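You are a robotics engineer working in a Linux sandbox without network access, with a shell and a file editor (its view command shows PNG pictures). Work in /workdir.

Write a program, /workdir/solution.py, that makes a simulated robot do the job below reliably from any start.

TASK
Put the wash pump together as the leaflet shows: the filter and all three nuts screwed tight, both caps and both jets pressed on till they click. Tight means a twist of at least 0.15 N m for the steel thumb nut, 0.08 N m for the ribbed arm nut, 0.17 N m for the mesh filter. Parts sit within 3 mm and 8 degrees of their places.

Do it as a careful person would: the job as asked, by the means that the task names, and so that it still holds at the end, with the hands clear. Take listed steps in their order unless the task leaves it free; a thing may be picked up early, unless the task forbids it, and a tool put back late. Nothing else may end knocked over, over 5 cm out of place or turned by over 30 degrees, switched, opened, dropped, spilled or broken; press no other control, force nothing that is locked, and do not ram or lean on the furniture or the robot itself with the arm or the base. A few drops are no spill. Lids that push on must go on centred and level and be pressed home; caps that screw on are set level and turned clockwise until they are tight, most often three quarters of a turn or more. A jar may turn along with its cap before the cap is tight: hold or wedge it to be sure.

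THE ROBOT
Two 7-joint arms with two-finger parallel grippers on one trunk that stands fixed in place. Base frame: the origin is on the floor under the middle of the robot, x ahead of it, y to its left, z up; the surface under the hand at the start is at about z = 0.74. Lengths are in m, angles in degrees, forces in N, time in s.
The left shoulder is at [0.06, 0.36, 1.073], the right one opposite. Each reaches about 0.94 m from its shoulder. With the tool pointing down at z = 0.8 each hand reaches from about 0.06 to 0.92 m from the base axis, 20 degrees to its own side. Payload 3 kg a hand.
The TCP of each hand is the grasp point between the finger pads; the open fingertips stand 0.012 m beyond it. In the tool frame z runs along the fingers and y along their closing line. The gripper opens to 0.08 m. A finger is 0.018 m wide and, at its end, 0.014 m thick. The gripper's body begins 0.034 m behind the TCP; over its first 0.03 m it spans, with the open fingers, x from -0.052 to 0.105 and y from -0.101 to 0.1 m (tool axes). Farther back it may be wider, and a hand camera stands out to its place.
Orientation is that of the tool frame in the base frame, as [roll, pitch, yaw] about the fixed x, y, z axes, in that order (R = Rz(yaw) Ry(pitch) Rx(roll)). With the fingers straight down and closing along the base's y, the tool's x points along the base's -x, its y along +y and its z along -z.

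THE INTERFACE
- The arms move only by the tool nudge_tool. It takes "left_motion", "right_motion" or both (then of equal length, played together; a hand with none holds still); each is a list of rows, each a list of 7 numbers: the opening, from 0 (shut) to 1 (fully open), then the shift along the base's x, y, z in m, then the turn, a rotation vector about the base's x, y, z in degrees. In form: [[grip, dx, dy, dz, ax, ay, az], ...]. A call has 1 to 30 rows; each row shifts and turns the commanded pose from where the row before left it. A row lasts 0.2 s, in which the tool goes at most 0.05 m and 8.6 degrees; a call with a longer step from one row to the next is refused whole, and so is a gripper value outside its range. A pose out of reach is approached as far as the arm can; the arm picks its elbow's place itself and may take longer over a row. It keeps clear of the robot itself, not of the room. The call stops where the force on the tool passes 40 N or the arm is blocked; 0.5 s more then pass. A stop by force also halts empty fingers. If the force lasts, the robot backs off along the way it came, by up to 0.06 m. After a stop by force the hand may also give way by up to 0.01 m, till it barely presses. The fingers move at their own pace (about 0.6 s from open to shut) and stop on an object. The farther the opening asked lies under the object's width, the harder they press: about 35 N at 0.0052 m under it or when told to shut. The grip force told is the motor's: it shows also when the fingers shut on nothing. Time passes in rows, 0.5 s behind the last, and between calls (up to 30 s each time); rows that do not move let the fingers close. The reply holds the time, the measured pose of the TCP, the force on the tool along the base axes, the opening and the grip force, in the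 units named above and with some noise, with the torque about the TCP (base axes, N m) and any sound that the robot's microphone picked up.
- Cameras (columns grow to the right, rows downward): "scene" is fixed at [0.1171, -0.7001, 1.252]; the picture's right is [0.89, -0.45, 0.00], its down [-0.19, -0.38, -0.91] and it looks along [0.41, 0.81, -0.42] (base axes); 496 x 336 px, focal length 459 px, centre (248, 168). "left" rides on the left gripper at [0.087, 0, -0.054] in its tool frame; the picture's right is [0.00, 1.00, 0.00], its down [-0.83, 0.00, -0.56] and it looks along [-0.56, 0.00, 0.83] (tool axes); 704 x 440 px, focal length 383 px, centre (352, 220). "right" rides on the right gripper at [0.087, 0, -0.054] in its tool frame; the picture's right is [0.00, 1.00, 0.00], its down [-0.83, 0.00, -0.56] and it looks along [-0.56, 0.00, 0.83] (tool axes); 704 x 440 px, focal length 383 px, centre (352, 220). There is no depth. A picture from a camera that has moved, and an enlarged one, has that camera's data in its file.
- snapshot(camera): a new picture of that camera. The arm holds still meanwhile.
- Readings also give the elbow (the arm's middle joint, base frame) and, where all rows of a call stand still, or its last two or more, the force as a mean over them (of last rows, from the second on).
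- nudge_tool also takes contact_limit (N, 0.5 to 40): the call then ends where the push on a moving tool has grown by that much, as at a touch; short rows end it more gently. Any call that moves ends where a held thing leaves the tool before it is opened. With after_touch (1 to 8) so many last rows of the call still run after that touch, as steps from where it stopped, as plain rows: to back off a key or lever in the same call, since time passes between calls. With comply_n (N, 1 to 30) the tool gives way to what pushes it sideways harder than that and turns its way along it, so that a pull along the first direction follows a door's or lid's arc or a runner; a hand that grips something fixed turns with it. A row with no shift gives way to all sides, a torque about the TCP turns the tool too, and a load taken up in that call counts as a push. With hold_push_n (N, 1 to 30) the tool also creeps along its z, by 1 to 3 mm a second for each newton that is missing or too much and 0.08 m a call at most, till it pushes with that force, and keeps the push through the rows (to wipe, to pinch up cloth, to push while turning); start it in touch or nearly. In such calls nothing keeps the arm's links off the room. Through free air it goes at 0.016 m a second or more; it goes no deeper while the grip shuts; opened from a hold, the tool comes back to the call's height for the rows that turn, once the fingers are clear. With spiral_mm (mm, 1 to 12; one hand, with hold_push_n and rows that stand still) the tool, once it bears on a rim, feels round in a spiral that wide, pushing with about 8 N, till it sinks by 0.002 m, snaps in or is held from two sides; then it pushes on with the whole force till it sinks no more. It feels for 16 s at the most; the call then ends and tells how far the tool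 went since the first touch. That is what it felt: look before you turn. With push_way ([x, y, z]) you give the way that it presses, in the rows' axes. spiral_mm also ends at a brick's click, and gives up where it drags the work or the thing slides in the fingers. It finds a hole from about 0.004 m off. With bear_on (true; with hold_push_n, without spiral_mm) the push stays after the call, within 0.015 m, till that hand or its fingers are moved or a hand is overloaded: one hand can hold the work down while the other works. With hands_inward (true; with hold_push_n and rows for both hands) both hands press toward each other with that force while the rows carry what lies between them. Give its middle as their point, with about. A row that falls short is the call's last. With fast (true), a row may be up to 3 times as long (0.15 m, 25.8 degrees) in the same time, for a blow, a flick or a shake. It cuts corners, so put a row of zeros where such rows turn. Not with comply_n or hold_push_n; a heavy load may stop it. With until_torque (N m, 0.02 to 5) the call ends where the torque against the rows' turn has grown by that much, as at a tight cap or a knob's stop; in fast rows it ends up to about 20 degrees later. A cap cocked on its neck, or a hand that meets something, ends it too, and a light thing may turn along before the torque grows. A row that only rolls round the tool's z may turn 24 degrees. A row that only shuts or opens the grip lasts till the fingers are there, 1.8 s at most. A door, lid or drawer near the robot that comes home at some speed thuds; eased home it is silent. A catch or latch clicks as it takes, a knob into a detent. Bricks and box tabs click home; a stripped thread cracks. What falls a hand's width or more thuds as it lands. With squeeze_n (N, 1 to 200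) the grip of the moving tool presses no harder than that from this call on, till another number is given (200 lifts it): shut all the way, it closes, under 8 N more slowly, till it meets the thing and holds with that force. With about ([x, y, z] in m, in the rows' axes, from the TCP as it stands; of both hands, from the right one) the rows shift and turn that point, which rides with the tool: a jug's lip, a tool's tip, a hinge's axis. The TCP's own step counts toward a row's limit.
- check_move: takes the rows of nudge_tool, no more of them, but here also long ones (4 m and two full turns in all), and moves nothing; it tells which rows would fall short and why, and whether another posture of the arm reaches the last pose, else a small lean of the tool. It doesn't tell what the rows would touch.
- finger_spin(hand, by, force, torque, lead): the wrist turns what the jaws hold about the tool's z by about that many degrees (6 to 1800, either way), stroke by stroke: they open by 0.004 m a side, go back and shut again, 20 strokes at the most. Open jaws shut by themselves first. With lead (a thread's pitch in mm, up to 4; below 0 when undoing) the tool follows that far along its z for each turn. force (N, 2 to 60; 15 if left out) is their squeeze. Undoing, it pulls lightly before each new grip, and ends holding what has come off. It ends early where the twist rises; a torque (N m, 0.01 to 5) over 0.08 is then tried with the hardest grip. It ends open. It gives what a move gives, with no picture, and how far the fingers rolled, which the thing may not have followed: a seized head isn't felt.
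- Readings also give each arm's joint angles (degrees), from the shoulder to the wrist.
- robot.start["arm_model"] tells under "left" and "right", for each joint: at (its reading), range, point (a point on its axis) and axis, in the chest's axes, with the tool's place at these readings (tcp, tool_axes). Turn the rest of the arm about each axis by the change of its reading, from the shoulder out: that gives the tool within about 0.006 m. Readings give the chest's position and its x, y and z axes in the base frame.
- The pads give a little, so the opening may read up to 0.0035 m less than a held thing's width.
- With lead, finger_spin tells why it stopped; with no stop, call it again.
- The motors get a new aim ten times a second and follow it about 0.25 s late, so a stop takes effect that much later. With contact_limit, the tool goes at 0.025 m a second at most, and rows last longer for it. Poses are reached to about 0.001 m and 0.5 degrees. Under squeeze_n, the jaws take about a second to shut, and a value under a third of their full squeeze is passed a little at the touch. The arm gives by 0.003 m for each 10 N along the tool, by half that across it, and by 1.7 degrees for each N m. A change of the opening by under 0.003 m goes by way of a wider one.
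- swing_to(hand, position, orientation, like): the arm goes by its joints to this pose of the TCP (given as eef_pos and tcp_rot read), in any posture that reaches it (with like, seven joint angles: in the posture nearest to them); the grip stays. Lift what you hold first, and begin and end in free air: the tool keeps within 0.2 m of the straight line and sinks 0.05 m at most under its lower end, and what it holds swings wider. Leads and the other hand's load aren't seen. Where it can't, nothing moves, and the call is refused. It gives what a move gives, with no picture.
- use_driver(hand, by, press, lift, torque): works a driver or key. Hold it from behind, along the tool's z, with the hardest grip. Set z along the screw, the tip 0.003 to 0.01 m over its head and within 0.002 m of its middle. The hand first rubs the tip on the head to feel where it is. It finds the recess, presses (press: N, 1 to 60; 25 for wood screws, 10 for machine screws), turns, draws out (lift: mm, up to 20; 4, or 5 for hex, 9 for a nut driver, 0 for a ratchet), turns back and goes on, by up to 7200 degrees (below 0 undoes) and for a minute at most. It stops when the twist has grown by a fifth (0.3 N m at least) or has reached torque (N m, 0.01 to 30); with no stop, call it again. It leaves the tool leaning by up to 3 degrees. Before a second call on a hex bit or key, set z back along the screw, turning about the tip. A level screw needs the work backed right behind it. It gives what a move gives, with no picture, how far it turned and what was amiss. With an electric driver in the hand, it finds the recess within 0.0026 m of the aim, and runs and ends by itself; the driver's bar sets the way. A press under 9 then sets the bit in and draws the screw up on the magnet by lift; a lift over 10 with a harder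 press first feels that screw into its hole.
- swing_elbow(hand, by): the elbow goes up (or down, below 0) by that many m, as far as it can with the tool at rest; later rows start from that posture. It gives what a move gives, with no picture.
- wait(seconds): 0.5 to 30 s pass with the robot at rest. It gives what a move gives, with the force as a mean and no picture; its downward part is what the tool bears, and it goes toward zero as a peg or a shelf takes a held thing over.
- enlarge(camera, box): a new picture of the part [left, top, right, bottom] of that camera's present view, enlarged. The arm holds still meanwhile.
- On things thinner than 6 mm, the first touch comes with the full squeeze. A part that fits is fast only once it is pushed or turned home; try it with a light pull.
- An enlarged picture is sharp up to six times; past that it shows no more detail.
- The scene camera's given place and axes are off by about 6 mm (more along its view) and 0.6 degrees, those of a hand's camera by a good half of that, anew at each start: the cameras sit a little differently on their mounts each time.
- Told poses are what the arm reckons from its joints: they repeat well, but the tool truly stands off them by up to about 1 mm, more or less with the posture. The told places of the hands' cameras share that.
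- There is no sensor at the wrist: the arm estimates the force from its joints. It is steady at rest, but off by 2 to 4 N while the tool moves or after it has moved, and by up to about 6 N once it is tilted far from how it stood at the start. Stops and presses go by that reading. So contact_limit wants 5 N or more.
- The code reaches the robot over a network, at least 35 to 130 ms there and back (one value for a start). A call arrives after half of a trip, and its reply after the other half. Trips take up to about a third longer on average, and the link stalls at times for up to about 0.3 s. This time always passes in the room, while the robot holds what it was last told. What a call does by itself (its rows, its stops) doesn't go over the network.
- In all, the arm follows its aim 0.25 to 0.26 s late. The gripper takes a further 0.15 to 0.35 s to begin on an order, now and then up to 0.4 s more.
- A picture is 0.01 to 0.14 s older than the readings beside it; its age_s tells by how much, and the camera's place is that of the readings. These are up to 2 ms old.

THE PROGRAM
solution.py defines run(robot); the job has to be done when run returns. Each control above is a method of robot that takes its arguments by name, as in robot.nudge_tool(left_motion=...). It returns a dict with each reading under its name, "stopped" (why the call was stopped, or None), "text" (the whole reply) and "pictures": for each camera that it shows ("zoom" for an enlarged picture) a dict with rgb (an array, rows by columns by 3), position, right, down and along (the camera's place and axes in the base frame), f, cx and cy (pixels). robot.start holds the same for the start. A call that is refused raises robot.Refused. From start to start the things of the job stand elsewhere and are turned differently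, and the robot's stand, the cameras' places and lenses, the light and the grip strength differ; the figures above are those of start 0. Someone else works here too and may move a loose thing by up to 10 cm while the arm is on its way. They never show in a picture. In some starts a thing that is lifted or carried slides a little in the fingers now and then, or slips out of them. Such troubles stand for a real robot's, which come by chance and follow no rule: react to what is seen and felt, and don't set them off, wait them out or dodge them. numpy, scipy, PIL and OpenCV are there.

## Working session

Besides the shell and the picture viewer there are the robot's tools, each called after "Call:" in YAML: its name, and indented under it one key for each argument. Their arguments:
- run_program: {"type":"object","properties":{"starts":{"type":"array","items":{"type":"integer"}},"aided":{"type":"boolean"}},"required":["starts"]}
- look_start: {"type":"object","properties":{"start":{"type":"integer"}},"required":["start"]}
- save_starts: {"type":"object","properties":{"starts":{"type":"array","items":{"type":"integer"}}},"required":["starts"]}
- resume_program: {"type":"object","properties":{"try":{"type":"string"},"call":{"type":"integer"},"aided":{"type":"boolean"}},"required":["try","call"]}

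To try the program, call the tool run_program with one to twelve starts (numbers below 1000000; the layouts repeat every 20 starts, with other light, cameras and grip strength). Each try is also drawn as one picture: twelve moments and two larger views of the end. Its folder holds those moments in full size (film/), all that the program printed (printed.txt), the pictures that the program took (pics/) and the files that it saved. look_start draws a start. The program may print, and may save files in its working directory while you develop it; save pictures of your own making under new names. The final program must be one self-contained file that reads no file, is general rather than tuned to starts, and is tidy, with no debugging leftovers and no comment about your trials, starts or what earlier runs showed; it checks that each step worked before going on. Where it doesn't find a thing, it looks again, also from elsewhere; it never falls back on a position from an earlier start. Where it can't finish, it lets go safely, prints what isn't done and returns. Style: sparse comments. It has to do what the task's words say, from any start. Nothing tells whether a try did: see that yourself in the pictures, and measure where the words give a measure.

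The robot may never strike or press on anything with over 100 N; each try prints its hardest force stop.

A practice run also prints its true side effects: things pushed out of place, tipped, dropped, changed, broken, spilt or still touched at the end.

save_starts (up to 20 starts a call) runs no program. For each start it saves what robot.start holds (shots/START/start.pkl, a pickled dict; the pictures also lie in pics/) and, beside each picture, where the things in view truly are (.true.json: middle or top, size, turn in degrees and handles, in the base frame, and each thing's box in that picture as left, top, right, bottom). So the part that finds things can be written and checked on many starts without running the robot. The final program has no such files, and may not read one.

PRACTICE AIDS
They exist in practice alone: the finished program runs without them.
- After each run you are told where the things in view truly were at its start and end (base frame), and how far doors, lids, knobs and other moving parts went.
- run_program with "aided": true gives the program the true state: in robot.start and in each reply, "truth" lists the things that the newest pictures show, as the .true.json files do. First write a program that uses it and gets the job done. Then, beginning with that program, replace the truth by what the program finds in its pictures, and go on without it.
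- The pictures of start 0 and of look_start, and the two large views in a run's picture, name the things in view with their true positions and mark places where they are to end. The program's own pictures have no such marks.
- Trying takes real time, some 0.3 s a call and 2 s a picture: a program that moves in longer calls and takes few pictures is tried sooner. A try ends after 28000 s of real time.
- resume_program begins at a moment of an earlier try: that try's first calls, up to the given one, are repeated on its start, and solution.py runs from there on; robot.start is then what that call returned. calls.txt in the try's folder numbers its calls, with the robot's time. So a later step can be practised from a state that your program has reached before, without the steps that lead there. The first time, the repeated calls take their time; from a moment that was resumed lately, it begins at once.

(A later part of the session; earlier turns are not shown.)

View /tmp/a.png

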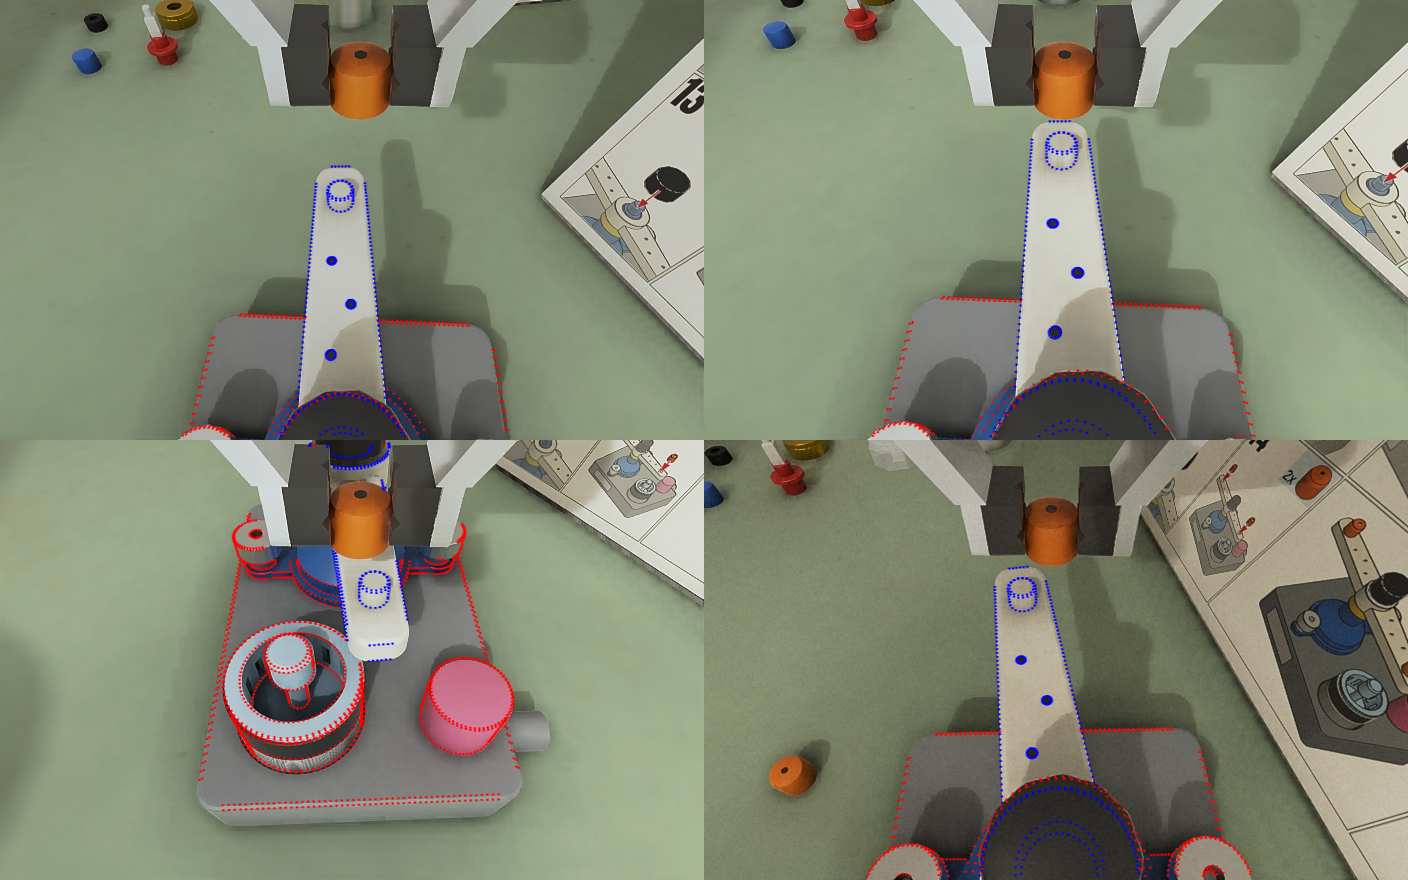

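Call:
run_program:
  starts: [48,51,45,46]
  aided: true

```text
start 48: the program ran to its end; ended at 832 s after 552 calls; force stops 0; side effects: none; picture: runs/026_start48/film.png
truly, at the start (base frame, m): pump housing middle [0.633, 0.022, 0.764], turned 98.0 degrees; shaft seal middle [0.491, -0.043, 0.744], turned -89.0 degrees; pump impeller middle [0.536, 0.251, 0.75], turned 33.0 degrees; pump cover middle [0.676, 0.294, 0.778], turned 106.0 degrees; thrust ring middle [0.437, 0.106, 0.745], turned 27.0 degrees; spare spray arm middle [0.431, -0.239, 0.749], turned -96.0 degrees; drain valve middle [0.768, 0.035, 0.757], turned 78.0 degrees; coarse strainer middle [0.576, -0.163, 0.759], turned 25.0 degrees; impeller cap middle [0.438, 0.198, 0.745], turned -89.0 degrees; steel thumb nut middle [0.444, -0.063, 0.749], turned -159.0 degrees; steel thumb nut middle [0.504, -0.099, 0.749], turned -37.0 degrees; ribbed arm nut middle [0.384, -0.042, 0.748], turned -6.0 degrees; spray jet middle [0.818, -0.206, 0.746], turned -5.0 degrees; spray jet middle [0.516, -0.261, 0.746], turned 123.0 degrees; valve cap middle [0.693, 0.209, 0.752], turned 174.0 degrees; mesh filter middle [0.698, -0.15, 0.763], turned -84.0 degrees
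truly, at the end (base frame, m): pump housing middle [0.632, 0.022, 0.764], turned 96.0 degrees; pump cover middle [0.645, -0.011, 0.808], turned 96.0 degrees; thrust ring middle [0.646, -0.011, 0.815], turned 24.0 degrees; spare spray arm middle [0.646, -0.011, 0.828], turned -85.0 degrees; coarse strainer middle [0.66, 0.08, 0.795], turned 44.0 degrees; steel thumb nut middle [0.598, -0.017, 0.783], turned -59.0 degrees; steel thumb nut middle [0.693, -0.007, 0.783], turned -94.0 degrees; ribbed arm nut middle [0.645, -0.011, 0.844], turned -123.0 degrees; spray jet middle [0.652, -0.093, 0.837], turned 31.0 degrees; spray jet middle [0.639, 0.071, 0.837], turned -73.0 degrees; valve cap middle [0.594, 0.08, 0.782], turned 108.0 degrees; mesh filter middle [0.66, 0.08, 0.773], turned 169.0 degrees; swing spout middle [0.46, 0.604, 0.783], turned 0.0 degrees; wooden spout rest middle [0.46, 0.604, 0.76], turned 0.0 degrees; ribbed spout cap middle [0.54, 0.53, 0.751], turned -90.0 degrees; blue button middle [0.455, 0.36, 0.747], turned -90.0 degrees
ok   seal r over -0.0 call 62 t88 real 144
ok   impeller l over -0.0 call 85 t114 real 188
ok   impeller cap l over 0.3 call 111 t138 real 235
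ok   cover l over -0.4 call 133 t160 real 272
  tight True TRUE(643 23 740 yaw 98 tilt 0)
ok   thumb nut r over 0.0 call 203 t310 real 561
  tight True TRUE(643 22 740 yaw 97 tilt 0)
ok   thumb nut r over -0.1 call 272 t458 real 846
ok   valve l over 0.3 call 295 t485 real 884
ok   valve cap l over 0.3 call 328 t516 real 949
  tight True TRUE(642 23 740 yaw 97 tilt 0)
ok   filter l over 0.8 call 383 t590 real 1073
ok   strainer l over 0.3 call 406 t613 real 1109
ok   thrust ring l over -0.2 call 427 t636 real 1148
ok   spray arm r over 0.3 call 451 t664 real 1190
  tight True TRUE(642 23 740 yaw 96 tilt 0)
ok   arm nut r over 0.8 call 499 t772 real 1374
ok   jet r over -0.7 call 525 t803 real 1428
ok   jet r over -1.0 call 550 t827 real 1469
The pump is put together.

start 51: the program ran to its end; ended at 216 s after 134 calls; force stops 0; side effects: none; picture: runs/026_start51/film.png
truly, at the start (base frame, m): pump housing middle [0.633, -0.11, 0.764], turned -88.0 degrees; shaft seal middle [0.412, 0.039, 0.744], turned -121.0 degrees; pump impeller middle [0.394, -0.193, 0.75], turned -76.0 degrees; pump cover middle [0.703, 0.112, 0.778], turned -73.0 degrees; thrust ring middle [0.694, 0.233, 0.745], turned -142.0 degrees; spare spray arm middle [0.428, -0.066, 0.749], turned 151.0 degrees; drain valve middle [0.614, 0.018, 0.757], turned -5.0 degrees; coarse strainer middle [0.524, -0.357, 0.759], turned 175.0 degrees; impeller cap middle [0.481, 0.195, 0.745], turned -43.0 degrees; steel thumb nut middle [0.482, 0.057, 0.749], turned -163.0 degrees; steel thumb nut middle [0.397, -0.287, 0.749], turned -63.0 degrees; ribbed arm nut middle [0.51, -0.234, 0.748], turned -66.0 degrees; spray jet middle [0.451, -0.247, 0.746], turned 14.0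 degrees; spray jet middle [0.725, -0.296, 0.746], turned -114.0 degrees; valve cap middle [0.847, -0.288, 0.752], turned -173.0 degrees; mesh filter middle [0.63, -0.266, 0.763], turned -70.0 degrees
truly, at the end (base frame, m): pump housing middle [0.633, -0.11, 0.764], turned -88.0 degrees; shaft seal middle [0.412, 0.039, 0.744], turned -121.0 degrees; pump impeller middle [0.394, -0.193, 0.75], turned -76.0 degrees; pump cover middle [0.703, 0.112, 0.778], turned -73.0 degrees; thrust ring middle [0.694, 0.233, 0.745], turned -142.0 degrees; spare spray arm middle [0.428, -0.066, 0.749], turned 151.0 degrees; drain valve middle [0.614, 0.018, 0.757], turned -5.0 degrees; coarse strainer middle [0.524, -0.357, 0.759], turned 175.0 degrees; impeller cap middle [0.481, 0.195, 0.745], turned -43.0 degrees; steel thumb nut middle [0.482, 0.057, 0.749], turned -163.0 degrees; steel thumb nut middle [0.397, -0.287, 0.749], turned -63.0 degrees; ribbed arm nut middle [0.51, -0.234, 0.748], turned -66.0 degrees; spray jet middle [0.451, -0.247, 0.746], turned 14.0 degrees; spray jet middle [0.725, -0.296, 0.746], turned -114.0 degrees; valve cap middle [0.847, -0.288, 0.752], turned -173.0 degrees; mesh filter middle [0.63, -0.266, 0.763], turned -70.0 degrees
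seal: the arm does not reach
seal: the arm does not reach
seal: the arm does not reach
seal: the arm does not reach
seal: the arm does not reach
seal: the arm does not reach
seal: the arm does not reach
FAIL seal l over 99.0 call 133 t212 real 283
Not done: seal, impeller, impeller cap, cover, thumb nut, thumb nut, valve, valve cap, filter, strainer, thrust ring, spray arm, arm nut, jet, jet

start 45: the program ran to its end; ended at 956 s after 597 calls; force stops 0; side effects: none; picture: runs/026_start45/film.png
truly, at the start (base frame, m): pump housing middle [0.579, -0.022, 0.764], turned -92.0 degrees; shaft seal middle [0.439, 0.053, 0.744], turned 175.0 degrees; pump impeller middle [0.338, 0.034, 0.75], turned -166.0 degrees; pump cover middle [0.667, 0.237, 0.778], turned 20.0 degrees; thrust ring middle [0.489, 0.236, 0.745], turned -87.0 degrees; spare spray arm middle [0.386, -0.083, 0.749], turned -32.0 degrees; drain valve middle [0.565, 0.106, 0.757], turned 101.0 degrees; coarse strainer middle [0.582, -0.276, 0.759], turned -113.0 degrees; impeller cap middle [0.684, -0.101, 0.745], turned 90.0 degrees; steel thumb nut middle [0.429, -0.311, 0.749], turned 92.0 degrees; steel thumb nut middle [0.65, -0.306, 0.749], turned -58.0 degrees; ribbed arm nut middle [0.41, 0.103, 0.748], turned -159.0 degrees; spray jet middle [0.602, -0.167, 0.746], turned -167.0 degrees; spray jet middle [0.534, -0.147, 0.746], turned -131.0 degrees; valve cap middle [0.664, -0.159, 0.752], turned -175.0 degrees; mesh filter middle [0.361, -0.267, 0.763], turned -92.0 degrees
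truly, at the end (base frame, m): pump housing middle [0.573, -0.026, 0.764], turned -96.0 degrees; pump cover middle [0.567, 0.01, 0.808], turned -96.0 degrees; thrust ring middle [0.567, 0.011, 0.815], turned -118.0 degrees; spare spray arm middle [0.567, 0.01, 0.828], turned -96.0 degrees; coarse strainer middle [0.534, -0.077, 0.795], turned -94.0 degrees; steel thumb nut middle [0.614, 0.005, 0.783], turned 159.0 degrees; steel thumb nut middle [0.519, 0.015, 0.783], turned 172.0 degrees; ribbed arm nut middle [0.567, 0.01, 0.844], turned 114.0 degrees; spray jet middle [0.576, 0.092, 0.837], turned -137.0 degrees; spray jet middle [0.558, -0.071, 0.837], turned -95.0 degrees; valve cap middle [0.598, -0.091, 0.782], turned -151.0 degrees; mesh filter middle [0.533, -0.077, 0.773], turned 161.0 degrees; swing spout middle [0.41, 0.554, 0.783], turned 0.0 degrees; wooden spout rest middle [0.41, 0.554, 0.76], turned 0.0 degrees; ribbed spout cap middle [0.49, 0.48, 0.751], turned -90.0 degrees; nylon ring middle [0.49, 0.555, 0.744], turned -90.0 degrees
ok   seal l over 0.1 call 65 t98 real 161
ok   impeller l over 0.1 call 95 t134 real 242
ok   impeller cap r over -0.3 call 125 t168 real 297
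ok   cover l over -0.2 call 148 t196 real 342
  tight True TRUE(568 -24 740 yaw -92 tilt 0)
ok   thumb nut r over -0.2 call 231 t360 real 664
  tight True TRUE(567 -24 740 yaw -92 tilt 0)
ok   thumb nut r over 0.1 call 311 t541 real 1020
ok   valve l over -0.1 call 334 t570 real 1060
ok   valve cap r over -0.2 call 369 t607 real 1124
  tight True TRUE(567 -24 740 yaw -92 tilt 0)
ok   filter r over 0.2 call 405 t654 real 1208
ok   strainer r over 0.2 call 434 t686 real 1263
ok   thrust ring l over -0.2 call 457 t714 real 1299
ok   spray arm r over 0.1 call 481 t746 real 1334
  tight True TRUE(563 -25 740 yaw -96 tilt 0)
ok   arm nut l over 0.7 call 543 t894 real 1611
ok   jet r over -0.2 call 569 t923 real 1680
ok   jet r over -0.5 call 595 t951 real 1741
The pump is put together.

start 46: the program ran to its end; ended at 973 s after 643 calls; force stops 0; side effects: none; picture: runs/026_start46/film.png
truly, at the start (base frame, m): pump housing middle [0.575, -0.1, 0.764], turned -90.0 degrees; shaft seal middle [0.416, -0.043, 0.744], turned -175.0 degrees; pump impeller middle [0.512, 0.062, 0.75], turned -180.0 degrees; pump cover middle [0.603, 0.071, 0.778], turned -1.0 degrees; thrust ring middle [0.445, -0.09, 0.745], turned 103.0 degrees; spare spray arm middle [0.455, -0.257, 0.749], turned -90.0 degrees; drain valve middle [0.685, 0.031, 0.757], turned 122.0 degrees; coarse strainer middle [0.544, -0.354, 0.759], turned -40.0 degrees; impeller cap middle [0.47, 0.196, 0.745], turned -151.0 degrees; steel thumb nut middle [0.349, -0.26, 0.749], turned 161.0 degrees; steel thumb nut middle [0.446, 0.06, 0.749], turned 8.0 degrees; ribbed arm nut middle [0.632, -0.24, 0.748], turned 170.0 degrees; spray jet middle [0.719, -0.304, 0.746], turned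 -60.0 degrees; spray jet middle [0.313, -0.072, 0.746], turned -38.0 degrees; valve cap middle [0.712, -0.059, 0.752], turned 168.0 degrees; mesh filter middle [0.56, -0.251, 0.763], turned -157.0 degrees
truly, at the end (base frame, m): pump housing middle [0.573, -0.099, 0.764], turned -93.0 degrees; pump cover middle [0.565, -0.064, 0.808], turned -93.0 degrees; thrust ring middle [0.565, -0.064, 0.815], turned 167.0 degrees; spare spray arm middle [0.565, -0.063, 0.828], turned -93.0 degrees; coarse strainer middle [0.537, -0.153, 0.795], turned 85.0 degrees; steel thumb nut middle [0.613, -0.066, 0.783], turned 101.0 degrees; steel thumb nut middle [0.502, 0.069, 0.749], turned -173.0 degrees; ribbed arm nut middle [0.565, -0.064, 0.844], turned 81.0 degrees; spray jet middle [0.561, -0.145, 0.837], turned -22.0 degrees; spray jet middle [0.569, 0.018, 0.837], turned -24.0 degrees; valve cap middle [0.602, -0.163, 0.782], turned -165.0 degrees; mesh filter middle [0.536, -0.153, 0.773], turned 106.0 degrees; swing spout middle [0.41, 0.504, 0.783], turned 0.0 degrees; wooden spout rest middle [0.41, 0.504, 0.76], turned 0.0 degrees; ribbed spout cap middle [0.49, 0.43, 0.751], turned -90.0 degrees; knurled bonnet nut middle [0.475, 0.325, 0.747], turned -90.0 degrees
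ok   seal r over -0.4 call 62 t89 real 144
ok   impeller l over 0.4 call 85 t116 real 190
ok   impeller cap l over 0.2 call 111 t140 real 241
ok   cover l over -0.2 call 133 t162 real 278
  tight True TRUE(565 -99 740 yaw -90 tilt 0)
ok   thumb nut r over -0.4 call 214 t328 real 623
thumb nut: it left the fingers
thumb nut: the thumb nut is not where it was
thumb nut: the thumb nut is not where it was
thumb nut: the thumb nut is not where it was
thumb nut: the thumb nut is not where it was
thumb nut: the arm does not reach
thumb nut: the arm does not reach
FAIL thumb nut l over -0.4 call 333 t539 real 897
valve: the valve is not where it was
ok   valve r over -0.0 call 384 t617 real 1010
ok   valve cap r over -0.2 call 417 t647 real 1065
  tight True TRUE(565 -100 740 yaw -90 tilt 0)
ok   filter r over 0.5 call 453 t692 real 1153
ok   strainer r over 0.1 call 474 t716 real 1188
ok   thrust ring r over -0.1 call 495 t738 real 1225
ok   spray arm r over 0.4 call 518 t763 real 1258
  tight True TRUE(563 -98 740 yaw -93 tilt 0)
ok   arm nut r over 0.4 call 579 t903 real 1514
ok   jet l over -0.5 call 606 t932 real 1568
ok   jet r over 0.1 call 641 t969 real 1647
The pump is put together.
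```

```bash
cd /workdir; grep -v "fit#" runs/026_start51/log.txt | sed -n 10,26p | cut -c1-330; echo; n=$(grep -n "left the fingers" runs/026_start46/log.txt | head -1 | cut -d: -f1); sed -n "$((n-9)),$((n+60))p" runs/026_start46/log.txt | grep -v "housing (\|found" | cut -c1-220 | head -42
```

```text
  14 t17 calibrate
  15 t24     l nudge 10  (588.80 -121.00 894.00 | 0.19 0.05 15.2) gap 79.9/0 [1.0, -0.1, -0.6] [0.09, 0.09, -0.02]  
  17 t26     l nudge 8  (639.90 -96.60 896.50 | 7.10 16.74 -23.3) gap 79.9/0 [0.1, 0.6, 0.6] [0.02, 0.01, 0.16]  ['left hand out of reach, approached as far as the arm can: row 7 (row 7: the arm is stretched; short by 0.009 m and 7.0 degrees)']
  18 t27     l nudge 3  (638.60 -95.10 922.20 | 7.03 16.66 -23.2) gap 79.9/0 [2.1, 0.2, 1.0] [0.02, 0.2, 0.07]  ['left hand out of reach, approached as far as the arm can: row 2 (row 2: the arm is stretched; short by 0.025 m and 0.0 degrees)']
  19 t28     l nudge 2  (637.60 -95.60 933.40 | 6.73 16.38 -23.3) gap 79.9/0 [0.3, 0.0, -0.1] [0.01, -0.11, 0.07]  ['left hand out of reach, approached as far as the arm can: row 1 (row 1: the arm is stretched; short by 0.013 m and 0.0 degrees)']
  19 t28   ! calibrate Trouble('the arm does not reach')
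  19 t28   ! survey Trouble('the arm does not reach')
  19 t28 survey
  20 t32     l nudge 15  (380.00 499.20 1060.00 | 0.10 0.30 -0.3) gap 79.9/0 [0.6, -0.3, 0.0] [0.02, 0.11, 0.03]  
  21 t35     r nudge 11  (713.70 -161.70 1067.40 | -8.89 19.33 24.7) gap 79.9/0 [0.8, 1.9, -1.5] [0.02, 0.06, 0.02]  
  23 t37     r nudge 5  (544.00 -162.70 1068.10 | -9.23 19.38 25.2) gap 79.9/0 [0.2, 3.3, -1.8] [-0.03, 0.11, 0.04]  
  25 t39     r nudge 5  (373.70 -162.20 1068.30 | -9.10 19.34 25.2) gap 79.9/0 [0.2, 2.0, -1.6] [0.0, 0.12, 0.05]  
  27 t41     r nudge 9  (379.80 -500.20 1059.90 | 0.40 0.40 -0.3) gap 79.9/0 [0.0, 1.4, -1.1] [0.05, 0.0, 0.13]  
  28 t44     l nudge 11  (713.90 162.20 1067.80 | 9.05 19.46 -25.2) gap 79.9/0 [0.8, 0.9, 0.7] [-0.1, 0.04, 0.08]  
  30 t46     l nudge 5  (543.80 163.00 1068.00 | 9.01 19.48 -25.1) gap 79.9/0 [2.1, 0.0, 2.3] [0.01, 0.07, 0.1]  
  32 t48     l nudge 5  (374.30 162.00 1068.10 | 8.99 19.28 -25.0) gap 79.9/0 [0.6, 0.5, 0.4] [-0.05, 0.16, 0.03]  
  33 t48 calibrate

 220 t338     fit#159 v67 thumb nut (445.46 59.77 739.62 | -0.01 0.00 -0.0) 0.83  TRUE(446 60 740 yaw 8 tilt 0)
 221 t340     l nudge 1 {'contact_limit': 10} (445.90 60.40 759.70 | -0.06 -0.31 -83.1) gap 35.4/0 [-0.2, 0.7, 2.2] [-0.03, -0.33, 0.16]  
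 222 t340     fit#160 v68 thumb nut (445.38 59.78 739.52 | -0.01 0.00 -0.0) 0.73  TRUE(446 60 740 yaw 8 tilt 0)
 223 t341     l nudge 1 {'squeeze_n': 35} (445.80 60.40 759.60 | -0.06 -0.31 -83.1) gap 23.1/28 [-0.3, 0.8, 2.0] [-0.04, -0.42, 0.23]  
 224 t341     fit#161 v69 thumb nut (0.54 -0.12 -20.05 | -0.27 -0.11 83.1) 0.70 (445.85 59.83 739.55 | -0.20 -0.06 -0.0) TRUE(446 60 740 yaw 8 tilt 1)
 224 t341   grasp (0.53 -0.12 -20.08 | -0.30 0.10 83.1) seen (0.54 -0.12 -20.05 | -0.27 -0.11 83.1)
 224 t341 insert thumb nut
 225 t342     l nudge 3  (445.70 60.60 835.70 | 0.04 -0.30 -83.1) gap 0.0/19 [0.1, 1.0, 0.7] [-0.37, -0.2, 0.08]  
 226 t343     l nudge 1  (445.80 60.60 835.70 | 0.04 -0.30 -83.1) gap 30.0/0 [0.0, 1.2, 0.7] [-0.2, -0.32, 0.12]  
 226 t343   ! insert Trouble('it left the fingers')
 226 t343 survey
 227 t346     l nudge 9  (713.60 161.70 1067.90 | 8.92 19.42 -24.4) gap 79.8/0 [-0.7, 0.2, 0.1] [-0.15, -0.23, 0.3]  
 229 t348     l nudge 5  (544.50 161.90 1068.10 | 8.92 19.73 -25.4) gap 79.8/0 [0.2, 0.3, 1.2] [-0.2, -0.38, 0.02]  
 231 t349     l nudge 5  (373.70 162.80 1067.90 | 9.17 19.10 -25.1) gap 79.8/0 [0.3, 1.7, 1.2] [-0.42, -0.28, 0.3]  
 233 t352     l nudge 9  (379.20 500.10 1060.10 | -0.10 0.20 0.0) gap 79.8/0 [-0.5, 0.0, 1.4] [-0.15, -0.32, 0.12]  
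 234 t356     r nudge 11  (714.30 -162.20 1067.50 | -9.13 19.43 24.9) gap 79.5/0 [0.8, -1.4, -0.6] [0.09, 0.03, -0.09]  
 236 t358     r nudge 5  (544.10 -161.90 1068.40 | -9.13 19.43 24.9) gap 79.5/0 [0.3, -0.3, 2.7] [0.26, -0.08, -0.03]  
 238 t360     r nudge 5  (373.40 -162.30 1067.20 | -9.03 19.37 25.0) gap 79.5/0 [0.2, -0.6, 1.2] [0.29, -0.08, 0.0]  
 239 t360 find_parts 
 240 t372     r nudge 9  (379.50 -499.90 1061.00 | 0.30 0.10 0.2) gap 79.5/0 [1.5, 0.7, 2.3] [-0.1, 0.17, -0.03]  
 240 t372 pick thumb nut thumb nut
 241 t376     l nudge 12  (501.50 70.00 858.40 | -0.20 -0.04 -78.4) gap 35.4/0 [-0.8, 0.6, 1.0] [-0.12, -0.33, 0.14]  
 242 t376     fit#166 v76 thumb nut (501.34 73.36 738.22 | 0.02 0.00 0.0) 0.47  TRUE(502 69 740 yaw -173 tilt 180)
 243 t377     l nudge 3  (501.70 73.50 788.50 | 0.37 0.18 -77.8) gap 35.4/0 [-0.3, 0.9, 1.0] [-0.18, -0.24, -0.04]  
 244 t377     fit#167 v77 thumb nut (501.32 74.09 737.62 | -0.00 -0.00 0.0) 0.36  TRUE(502 69 740 yaw -173 tilt 180)
 244 t377   ! pick Trouble('the thumb nut is not where it was')
 244 t377 survey
 245 t378     l nudge 2  (501.70 73.40 790.50 | 0.27 0.16 -77.8) gap 35.4/0 [0.1, 0.9, 0.4] [-0.05, -0.33, -0.01]  
 246 t382     l nudge 14  (713.60 217.70 1067.90 | -8.94 19.41 25.0) gap 80.1/0 [-0.6, 0.3, -0.4] [-0.18, -0.42, 0.07]  
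 248 t384     l nudge 5  (544.40 217.90 1067.70 | -9.03 19.27 25.1) gap 80.1/0 [0.4, 1.3, 1.5] [-0.11, -0.02, 0.24]  
 250 t385     l nudge 5  (373.80 217.10 1068.50 | -9.03 19.37 25.0) gap 80.1/0 [0.1, 0.2, 1.2] [-0.22, -0.18, -0.04]  
 252 t387     l nudge 7  (379.20 500.60 1059.50 | 0.20 0.50 -0.1) gap 80.1/0 [-1.1, 1.2, 1.2] [-0.09, -0.33, 0.18]  
 253 t390     r nudge 11  (714.00 -217.60 1067.20 | 8.94 19.41 -25.0) gap 79.5/0 [0.1, 0.2, -0.1] [-0.07, 0.0, 0.05]  
 255 t392     r nudge 5  (543.40 -218.20 1069.30 | 9.12 19.23 -25.1) gap 79.5/0 [1.6, 1.4, 0.8] [-0.13, 0.18, -0.07]  
 257 t394     r nudge 5  (374.40 -218.10 1067.10 | 9.10 19.34 -25.2) gap 79.5/0 [0.9, -2.1, 1.3] [0.38, -0.04, -0.22]  
 258 t394 find_parts 
 259 t406     r nudge 7  (380.10 -500.30 1059.90 | -0.20 0.50 0.2) gap 79.5/0 [-0.5, 1.0, 1.7] [-0.15, 0.07, 0.05]  
 259 t406 pick thumb nut thumb nut
 260 t410     l nudge 12  (502.10 70.80 858.80 | -0.14 0.17 -77.9) gap 36.0/0 [-0.6, 1.5, 1.5] [-0.09, -0.34, 0.21]  
 261 t410     fit#172 v84 thumb nut (501.45 72.71 738.01 | 0.02 0.01 0.0) 0.45  TRUE(502 69 740 yaw -173 tilt 180)
 262 t411     l nudge 3  (501.80 73.30 788.40 | -0.14 0.18 -78.4) gap 36.0/0 [-0.6, 0.8, 1.1] [-0.09, -0.3, 0.0]  
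 263 t411     fit#173 v85 thumb nut (501.50 73.97 737.43 | -0.01 -0.00 0.0) 0.41  TRUE(502 69 740 yaw -173 tilt 180)
```

```bash
cd /workdir && grep -n "  ! \|not reach\|out of reach" runs/026_start4*/log.txt | cut -c1-260; grep -n -A22 "screw thumb" runs/026_start45/log.txt | head -5 | cut -c1-200; n=$(grep -n "tight" runs/026_start45/log.txt | head -1 | cut -d: -f1); sed -n "$((n-24)),${n}p" runs/026_start45/log.txt | cut -c1-200
```

```text
runs/026_start46/log.txt:394: 226 t343   ! insert Trouble('it left the fingers')
runs/026_start46/log.txt:424: 244 t377   ! pick Trouble('the thumb nut is not where it was')
runs/026_start46/log.txt:457: 265 t413   ! pick Trouble('the thumb nut is not where it was')
runs/026_start46/log.txt:486: 282 t445   ! pick Trouble('the thumb nut is not where it was')
runs/026_start46/log.txt:514: 298 t475   ! pick Trouble('the thumb nut is not where it was')
runs/026_start46/log.txt:541: 314 t506     l nudge 13  (844.30 323.80 1044.60 | -0.22 -0.04 -52.8) gap 36.0/0 [-0.6, 1.9, 0.5] [0.03, -0.37, 0.01]  ['left hand out of reach, approached as far as the arm can: row 11 (row 11: the arm is stretched; short by 0.012
runs/026_start46/log.txt:542: 315 t506     l nudge 3  (842.50 323.90 1051.40 | -0.16 -0.12 -52.7) gap 36.0/0 [-0.2, 1.2, 0.2] [-0.21, -0.16, 0.21]  ['left hand out of reach, approached as far as the arm can: row 1 (row 1: the arm is stretched; short by 0.019 m
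runs/026_start46/log.txt:543: 316 t507     l nudge 2  (841.30 324.20 1055.60 | -0.22 -0.04 -52.7) gap 36.0/0 [-0.2, 1.0, 0.6] [-0.09, -0.29, 0.33]  ['left hand out of reach, approached as far as the arm can: row 1 (row 1: the arm is stretched; short by 0.04 m 
runs/026_start46/log.txt:544: 316 t507   ! pick Trouble('the arm does not reach')
runs/026_start46/log.txt:570: 331 t538     l nudge 13  (843.90 322.30 1044.60 | -0.08 -0.05 -57.9) gap 35.4/0 [-0.4, -0.3, 2.0] [-0.25, -0.16, 0.22]  ['left hand out of reach, approached as far as the arm can: row 11 (row 11: the arm is stretched; short by 0.0
runs/026_start46/log.txt:571: 332 t538     l nudge 3  (842.50 322.10 1051.20 | -0.03 -0.14 -57.9) gap 35.4/0 [0.1, -0.5, 1.0] [-0.11, -0.12, -0.09]  ['left hand out of reach, approached as far as the arm can: row 1 (row 1: the arm is stretched; short by 0.019 
runs/026_start46/log.txt:572: 333 t539     l nudge 2  (841.50 322.10 1055.10 | -0.03 -0.14 -57.9) gap 35.4/0 [0.1, 0.0, 1.3] [-0.01, -0.01, 0.04]  ['left hand out of reach, approached as far as the arm can: row 1 (row 1: the arm is stretched; short by 0.04 m a
runs/026_start46/log.txt:573: 333 t539   ! pick Trouble('the arm does not reach')
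runs/026_start46/log.txt:601: 349 t569   ! pick Trouble('the valve is not where it was')
334: 172 t228 screw thumb nut 
335- 173 t231     r nudge 10  (617.00 10.90 843.40 | -0.20 0.09 38.7) gap 29.7/0 [-0.1, -1.1, 0.7] [0.07, -0.05, 0.01]  
336- 174 t233     r nudge 1 {'contact_limit': 15} (616.10 10.60 799.70 | -0.20 0.09 38.6) gap 29.7/0 [1.0, 0.0, 1.3] [0.03, 0.19, 0.0]  
337- 175 t237     r nudge 10 {'squeeze_n': 35} (616.40 10.80 799.50 | 0.08 0.06 38.8) gap 29.9/0 [-0.9, 0.6, 0.7] [-0.08, -0.09, 0.03]  
338- 176 t240     r nudge 10 {'squeeze_n': 35} (616.90 11.20 799.50 | -0.06 0.08 38.7) gap 29.9/0 [1.4, -1.2, 0.2] [0.31, 0.11, 0.03]  
 204 t324     r nudge 1 {'squeeze_n': 35} (616.30 10.60 797.20 | -0.08 -0.06 38.6) gap 22.7/35 [-1.4, 0.0, 0.5] [0.14, -0.07, -0.1]  
 205 t326     r nudge 6 {'until_torque': 0.18} (616.30 10.40 797.00 | 0.10 0.17 -31.5) gap 22.7/35 [-0.2, 0.0, 0.7] [0.12, -0.14, -0.17]  
 206 t329     r nudge 5  (616.10 10.20 797.40 | -0.20 0.09 38.5) gap 29.7/0 [-0.7, 0.8, 1.4] [-0.17, -0.07, -0.05]  
 207 t330     r nudge 2  (617.20 9.70 797.30 | -0.20 0.09 38.5) gap 29.7/0 [0.3, 0.3, 0.8] [-0.08, -0.12, -0.13]  
 208 t331     r nudge 1 {'squeeze_n': 35} (616.50 10.20 797.30 | -0.12 0.16 38.5) gap 23.1/35 [-1.2, 0.5, 1.3] [0.12, -0.09, -0.05]  
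 209 t333     r nudge 6 {'until_torque': 0.18} (616.40 10.10 797.10 | -0.05 -0.09 -31.7) gap 23.1/35 [-0.3, -0.3, 1.0] [0.2, 0.02, 0.0]  
 210 t335     r nudge 5  (616.80 9.50 797.40 | -0.14 0.02 38.9) gap 29.9/0 [-2.3, 0.0, 0.5] [0.07, -0.44, -0.14]  
 211 t336     r nudge 2  (616.90 9.90 797.90 | -0.14 0.02 38.7) gap 29.9/0 [-1.5, -0.1, -0.3] [0.15, -0.34, -0.16]  
 212 t337     r nudge 1 {'squeeze_n': 35} (616.80 10.00 797.90 | -0.14 0.02 38.7) gap 22.9/35 [-2.6, 0.1, -0.5] [0.2, -0.4, -0.12]  
 213 t339     r nudge 6 {'until_torque': 0.18} (616.80 10.00 797.70 | 0.02 0.22 -31.7) gap 22.7/35 [-0.3, 0.5, 0.7] [-0.05, 0.17, 0.05]  
 214 t341     r nudge 5  (616.80 9.90 798.50 | 0.08 0.06 39.2) gap 29.7/0 [-0.2, -0.4, 0.3] [-0.05, 0.03, -0.02]  
 215 t342     r nudge 2  (616.70 10.20 797.20 | 0.08 0.06 38.5) gap 29.7/0 [-0.2, -0.3, -0.4] [0.01, 0.11, 0.03]  
 216 t343     r nudge 1 {'squeeze_n': 35} (616.70 10.40 797.60 | 0.08 0.06 38.5) gap 22.7/35 [-0.8, -0.3, 0.1] [0.03, 0.04, 0.05]  
 217 t345     r nudge 6 {'until_torque': 0.18} (616.60 10.20 797.40 | 0.14 0.03 -31.4) gap 22.7/35 [-0.2, 0.7, 0.1] [0.06, -0.05, -0.06]  
 218 t347     r nudge 5  (616.70 10.80 797.10 | 0.34 -0.11 38.7) gap 29.7/0 [-0.1, -1.5, 0.3] [0.17, -0.07, -0.09]  
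 219 t348     r nudge 2  (616.00 10.10 797.40 | 0.28 -0.03 38.5) gap 29.7/0 [1.1, -0.9, 0.5] [0.19, 0.02, -0.07]  
 220 t349     r nudge 1 {'squeeze_n': 35} (616.20 10.00 797.40 | 0.28 -0.03 38.5) gap 23.1/35 [1.0, -0.1, 0.5] [0.06, -0.01, -0.06]  
 221 t350     r nudge 6 {'until_torque': 0.18} (616.00 10.10 797.50 | 0.07 0.12 13.7) gap 22.7/35 [-2.5, -0.4, 0.3] [-0.03, -0.22, 0.03] stopped in row 4 (right hand): the torque grew by the amount as
 222 t352     r nudge 4  (616.60 10.30 797.70 | -0.13 0.16 38.9) gap 29.7/0 [0.0, -1.0, 0.1] [0.24, 0.05, -0.07]  
 223 t353     r nudge 2  (616.60 10.30 797.50 | -0.13 0.16 38.8) gap 29.7/0 [0.5, -0.9, -0.1] [0.24, 0.05, -0.02]  
 224 t354     r nudge 1 {'squeeze_n': 35} (616.70 10.20 797.50 | -0.06 0.08 38.8) gap 22.7/35 [1.6, -0.8, 0.2] [0.15, 0.09, 0.05]  
 225 t355     r nudge 6 {'until_torque': 0.18} (616.70 10.20 797.50 | 0.00 0.22 26.1) gap 22.7/35 [-0.7, 0.7, -0.4] [0.04, 0.13, -0.06] stopped in row 3 (right hand): the torque grew by the amount ask
 226 t357     r nudge 3  (616.50 10.20 797.60 | 0.09 0.11 5.9) gap 22.9/35 [1.1, -1.4, 0.0] [0.16, 0.09, -0.01]  
 227 t358     r nudge 1  (616.50 10.20 797.60 | 0.09 0.11 5.9) gap 29.7/0 [1.3, -1.7, 0.3] [0.28, 0.15, -0.02]  
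 227 t358   tight True TRUE(568 -24 740 yaw -92 tilt 0)
```

```bash
cd /workdir && wc -l src/*.py dev/*.py && cat build.sh
```

```text
   276 src/a_geom.py
   176 src/b_view.py
   141 src/c_hand.py
   100 src/d_find.py
    98 src/e_plan.py
   617 src/f_job.py
    19 dev/c1.py
    17 dev/c2.py
    22 dev/c3.py
    23 dev/e1.py
    23 dev/g1.py
    15 dev/g2.py
    52 dev/g3.py
    20 dev/h1.py
    43 dev/h2.py
    29 dev/h3.py
    35 dev/hooks.py
    84 dev/log.py
    38 dev/meas.py
    36 dev/mock.py
    36 dev/p1.py
    85 dev/proto.py
    57 dev/shapes.py
    11 dev/sub.py
    14 dev/sv.py
    21 dev/vw.py
    38 dev/x1.py
    17 dev/x10.py
    15 dev/x11.py
    16 dev/x12.py
    18 dev/x2.py
    11 dev/x3.py
    28 dev/x4.py
    12 dev/x5.py
    15 dev/x6.py
    14 dev/x7.py
    13 dev/x8.py
    24 dev/x9.py
  2309 total
#!/bin/bash
# ./build.sh        final program;  ./build.sh dev [extra.py ...]   with logs
cd /workdir
if [ "$1" = dev ]; then shift; cat src/*.py dev/hooks.py dev/log.py "$@" > solution.py; else cat src/*.py > solution.py; fi
python3 -c "import ast;ast.parse(open('solution.py').read())" && wc -l solution.py
```

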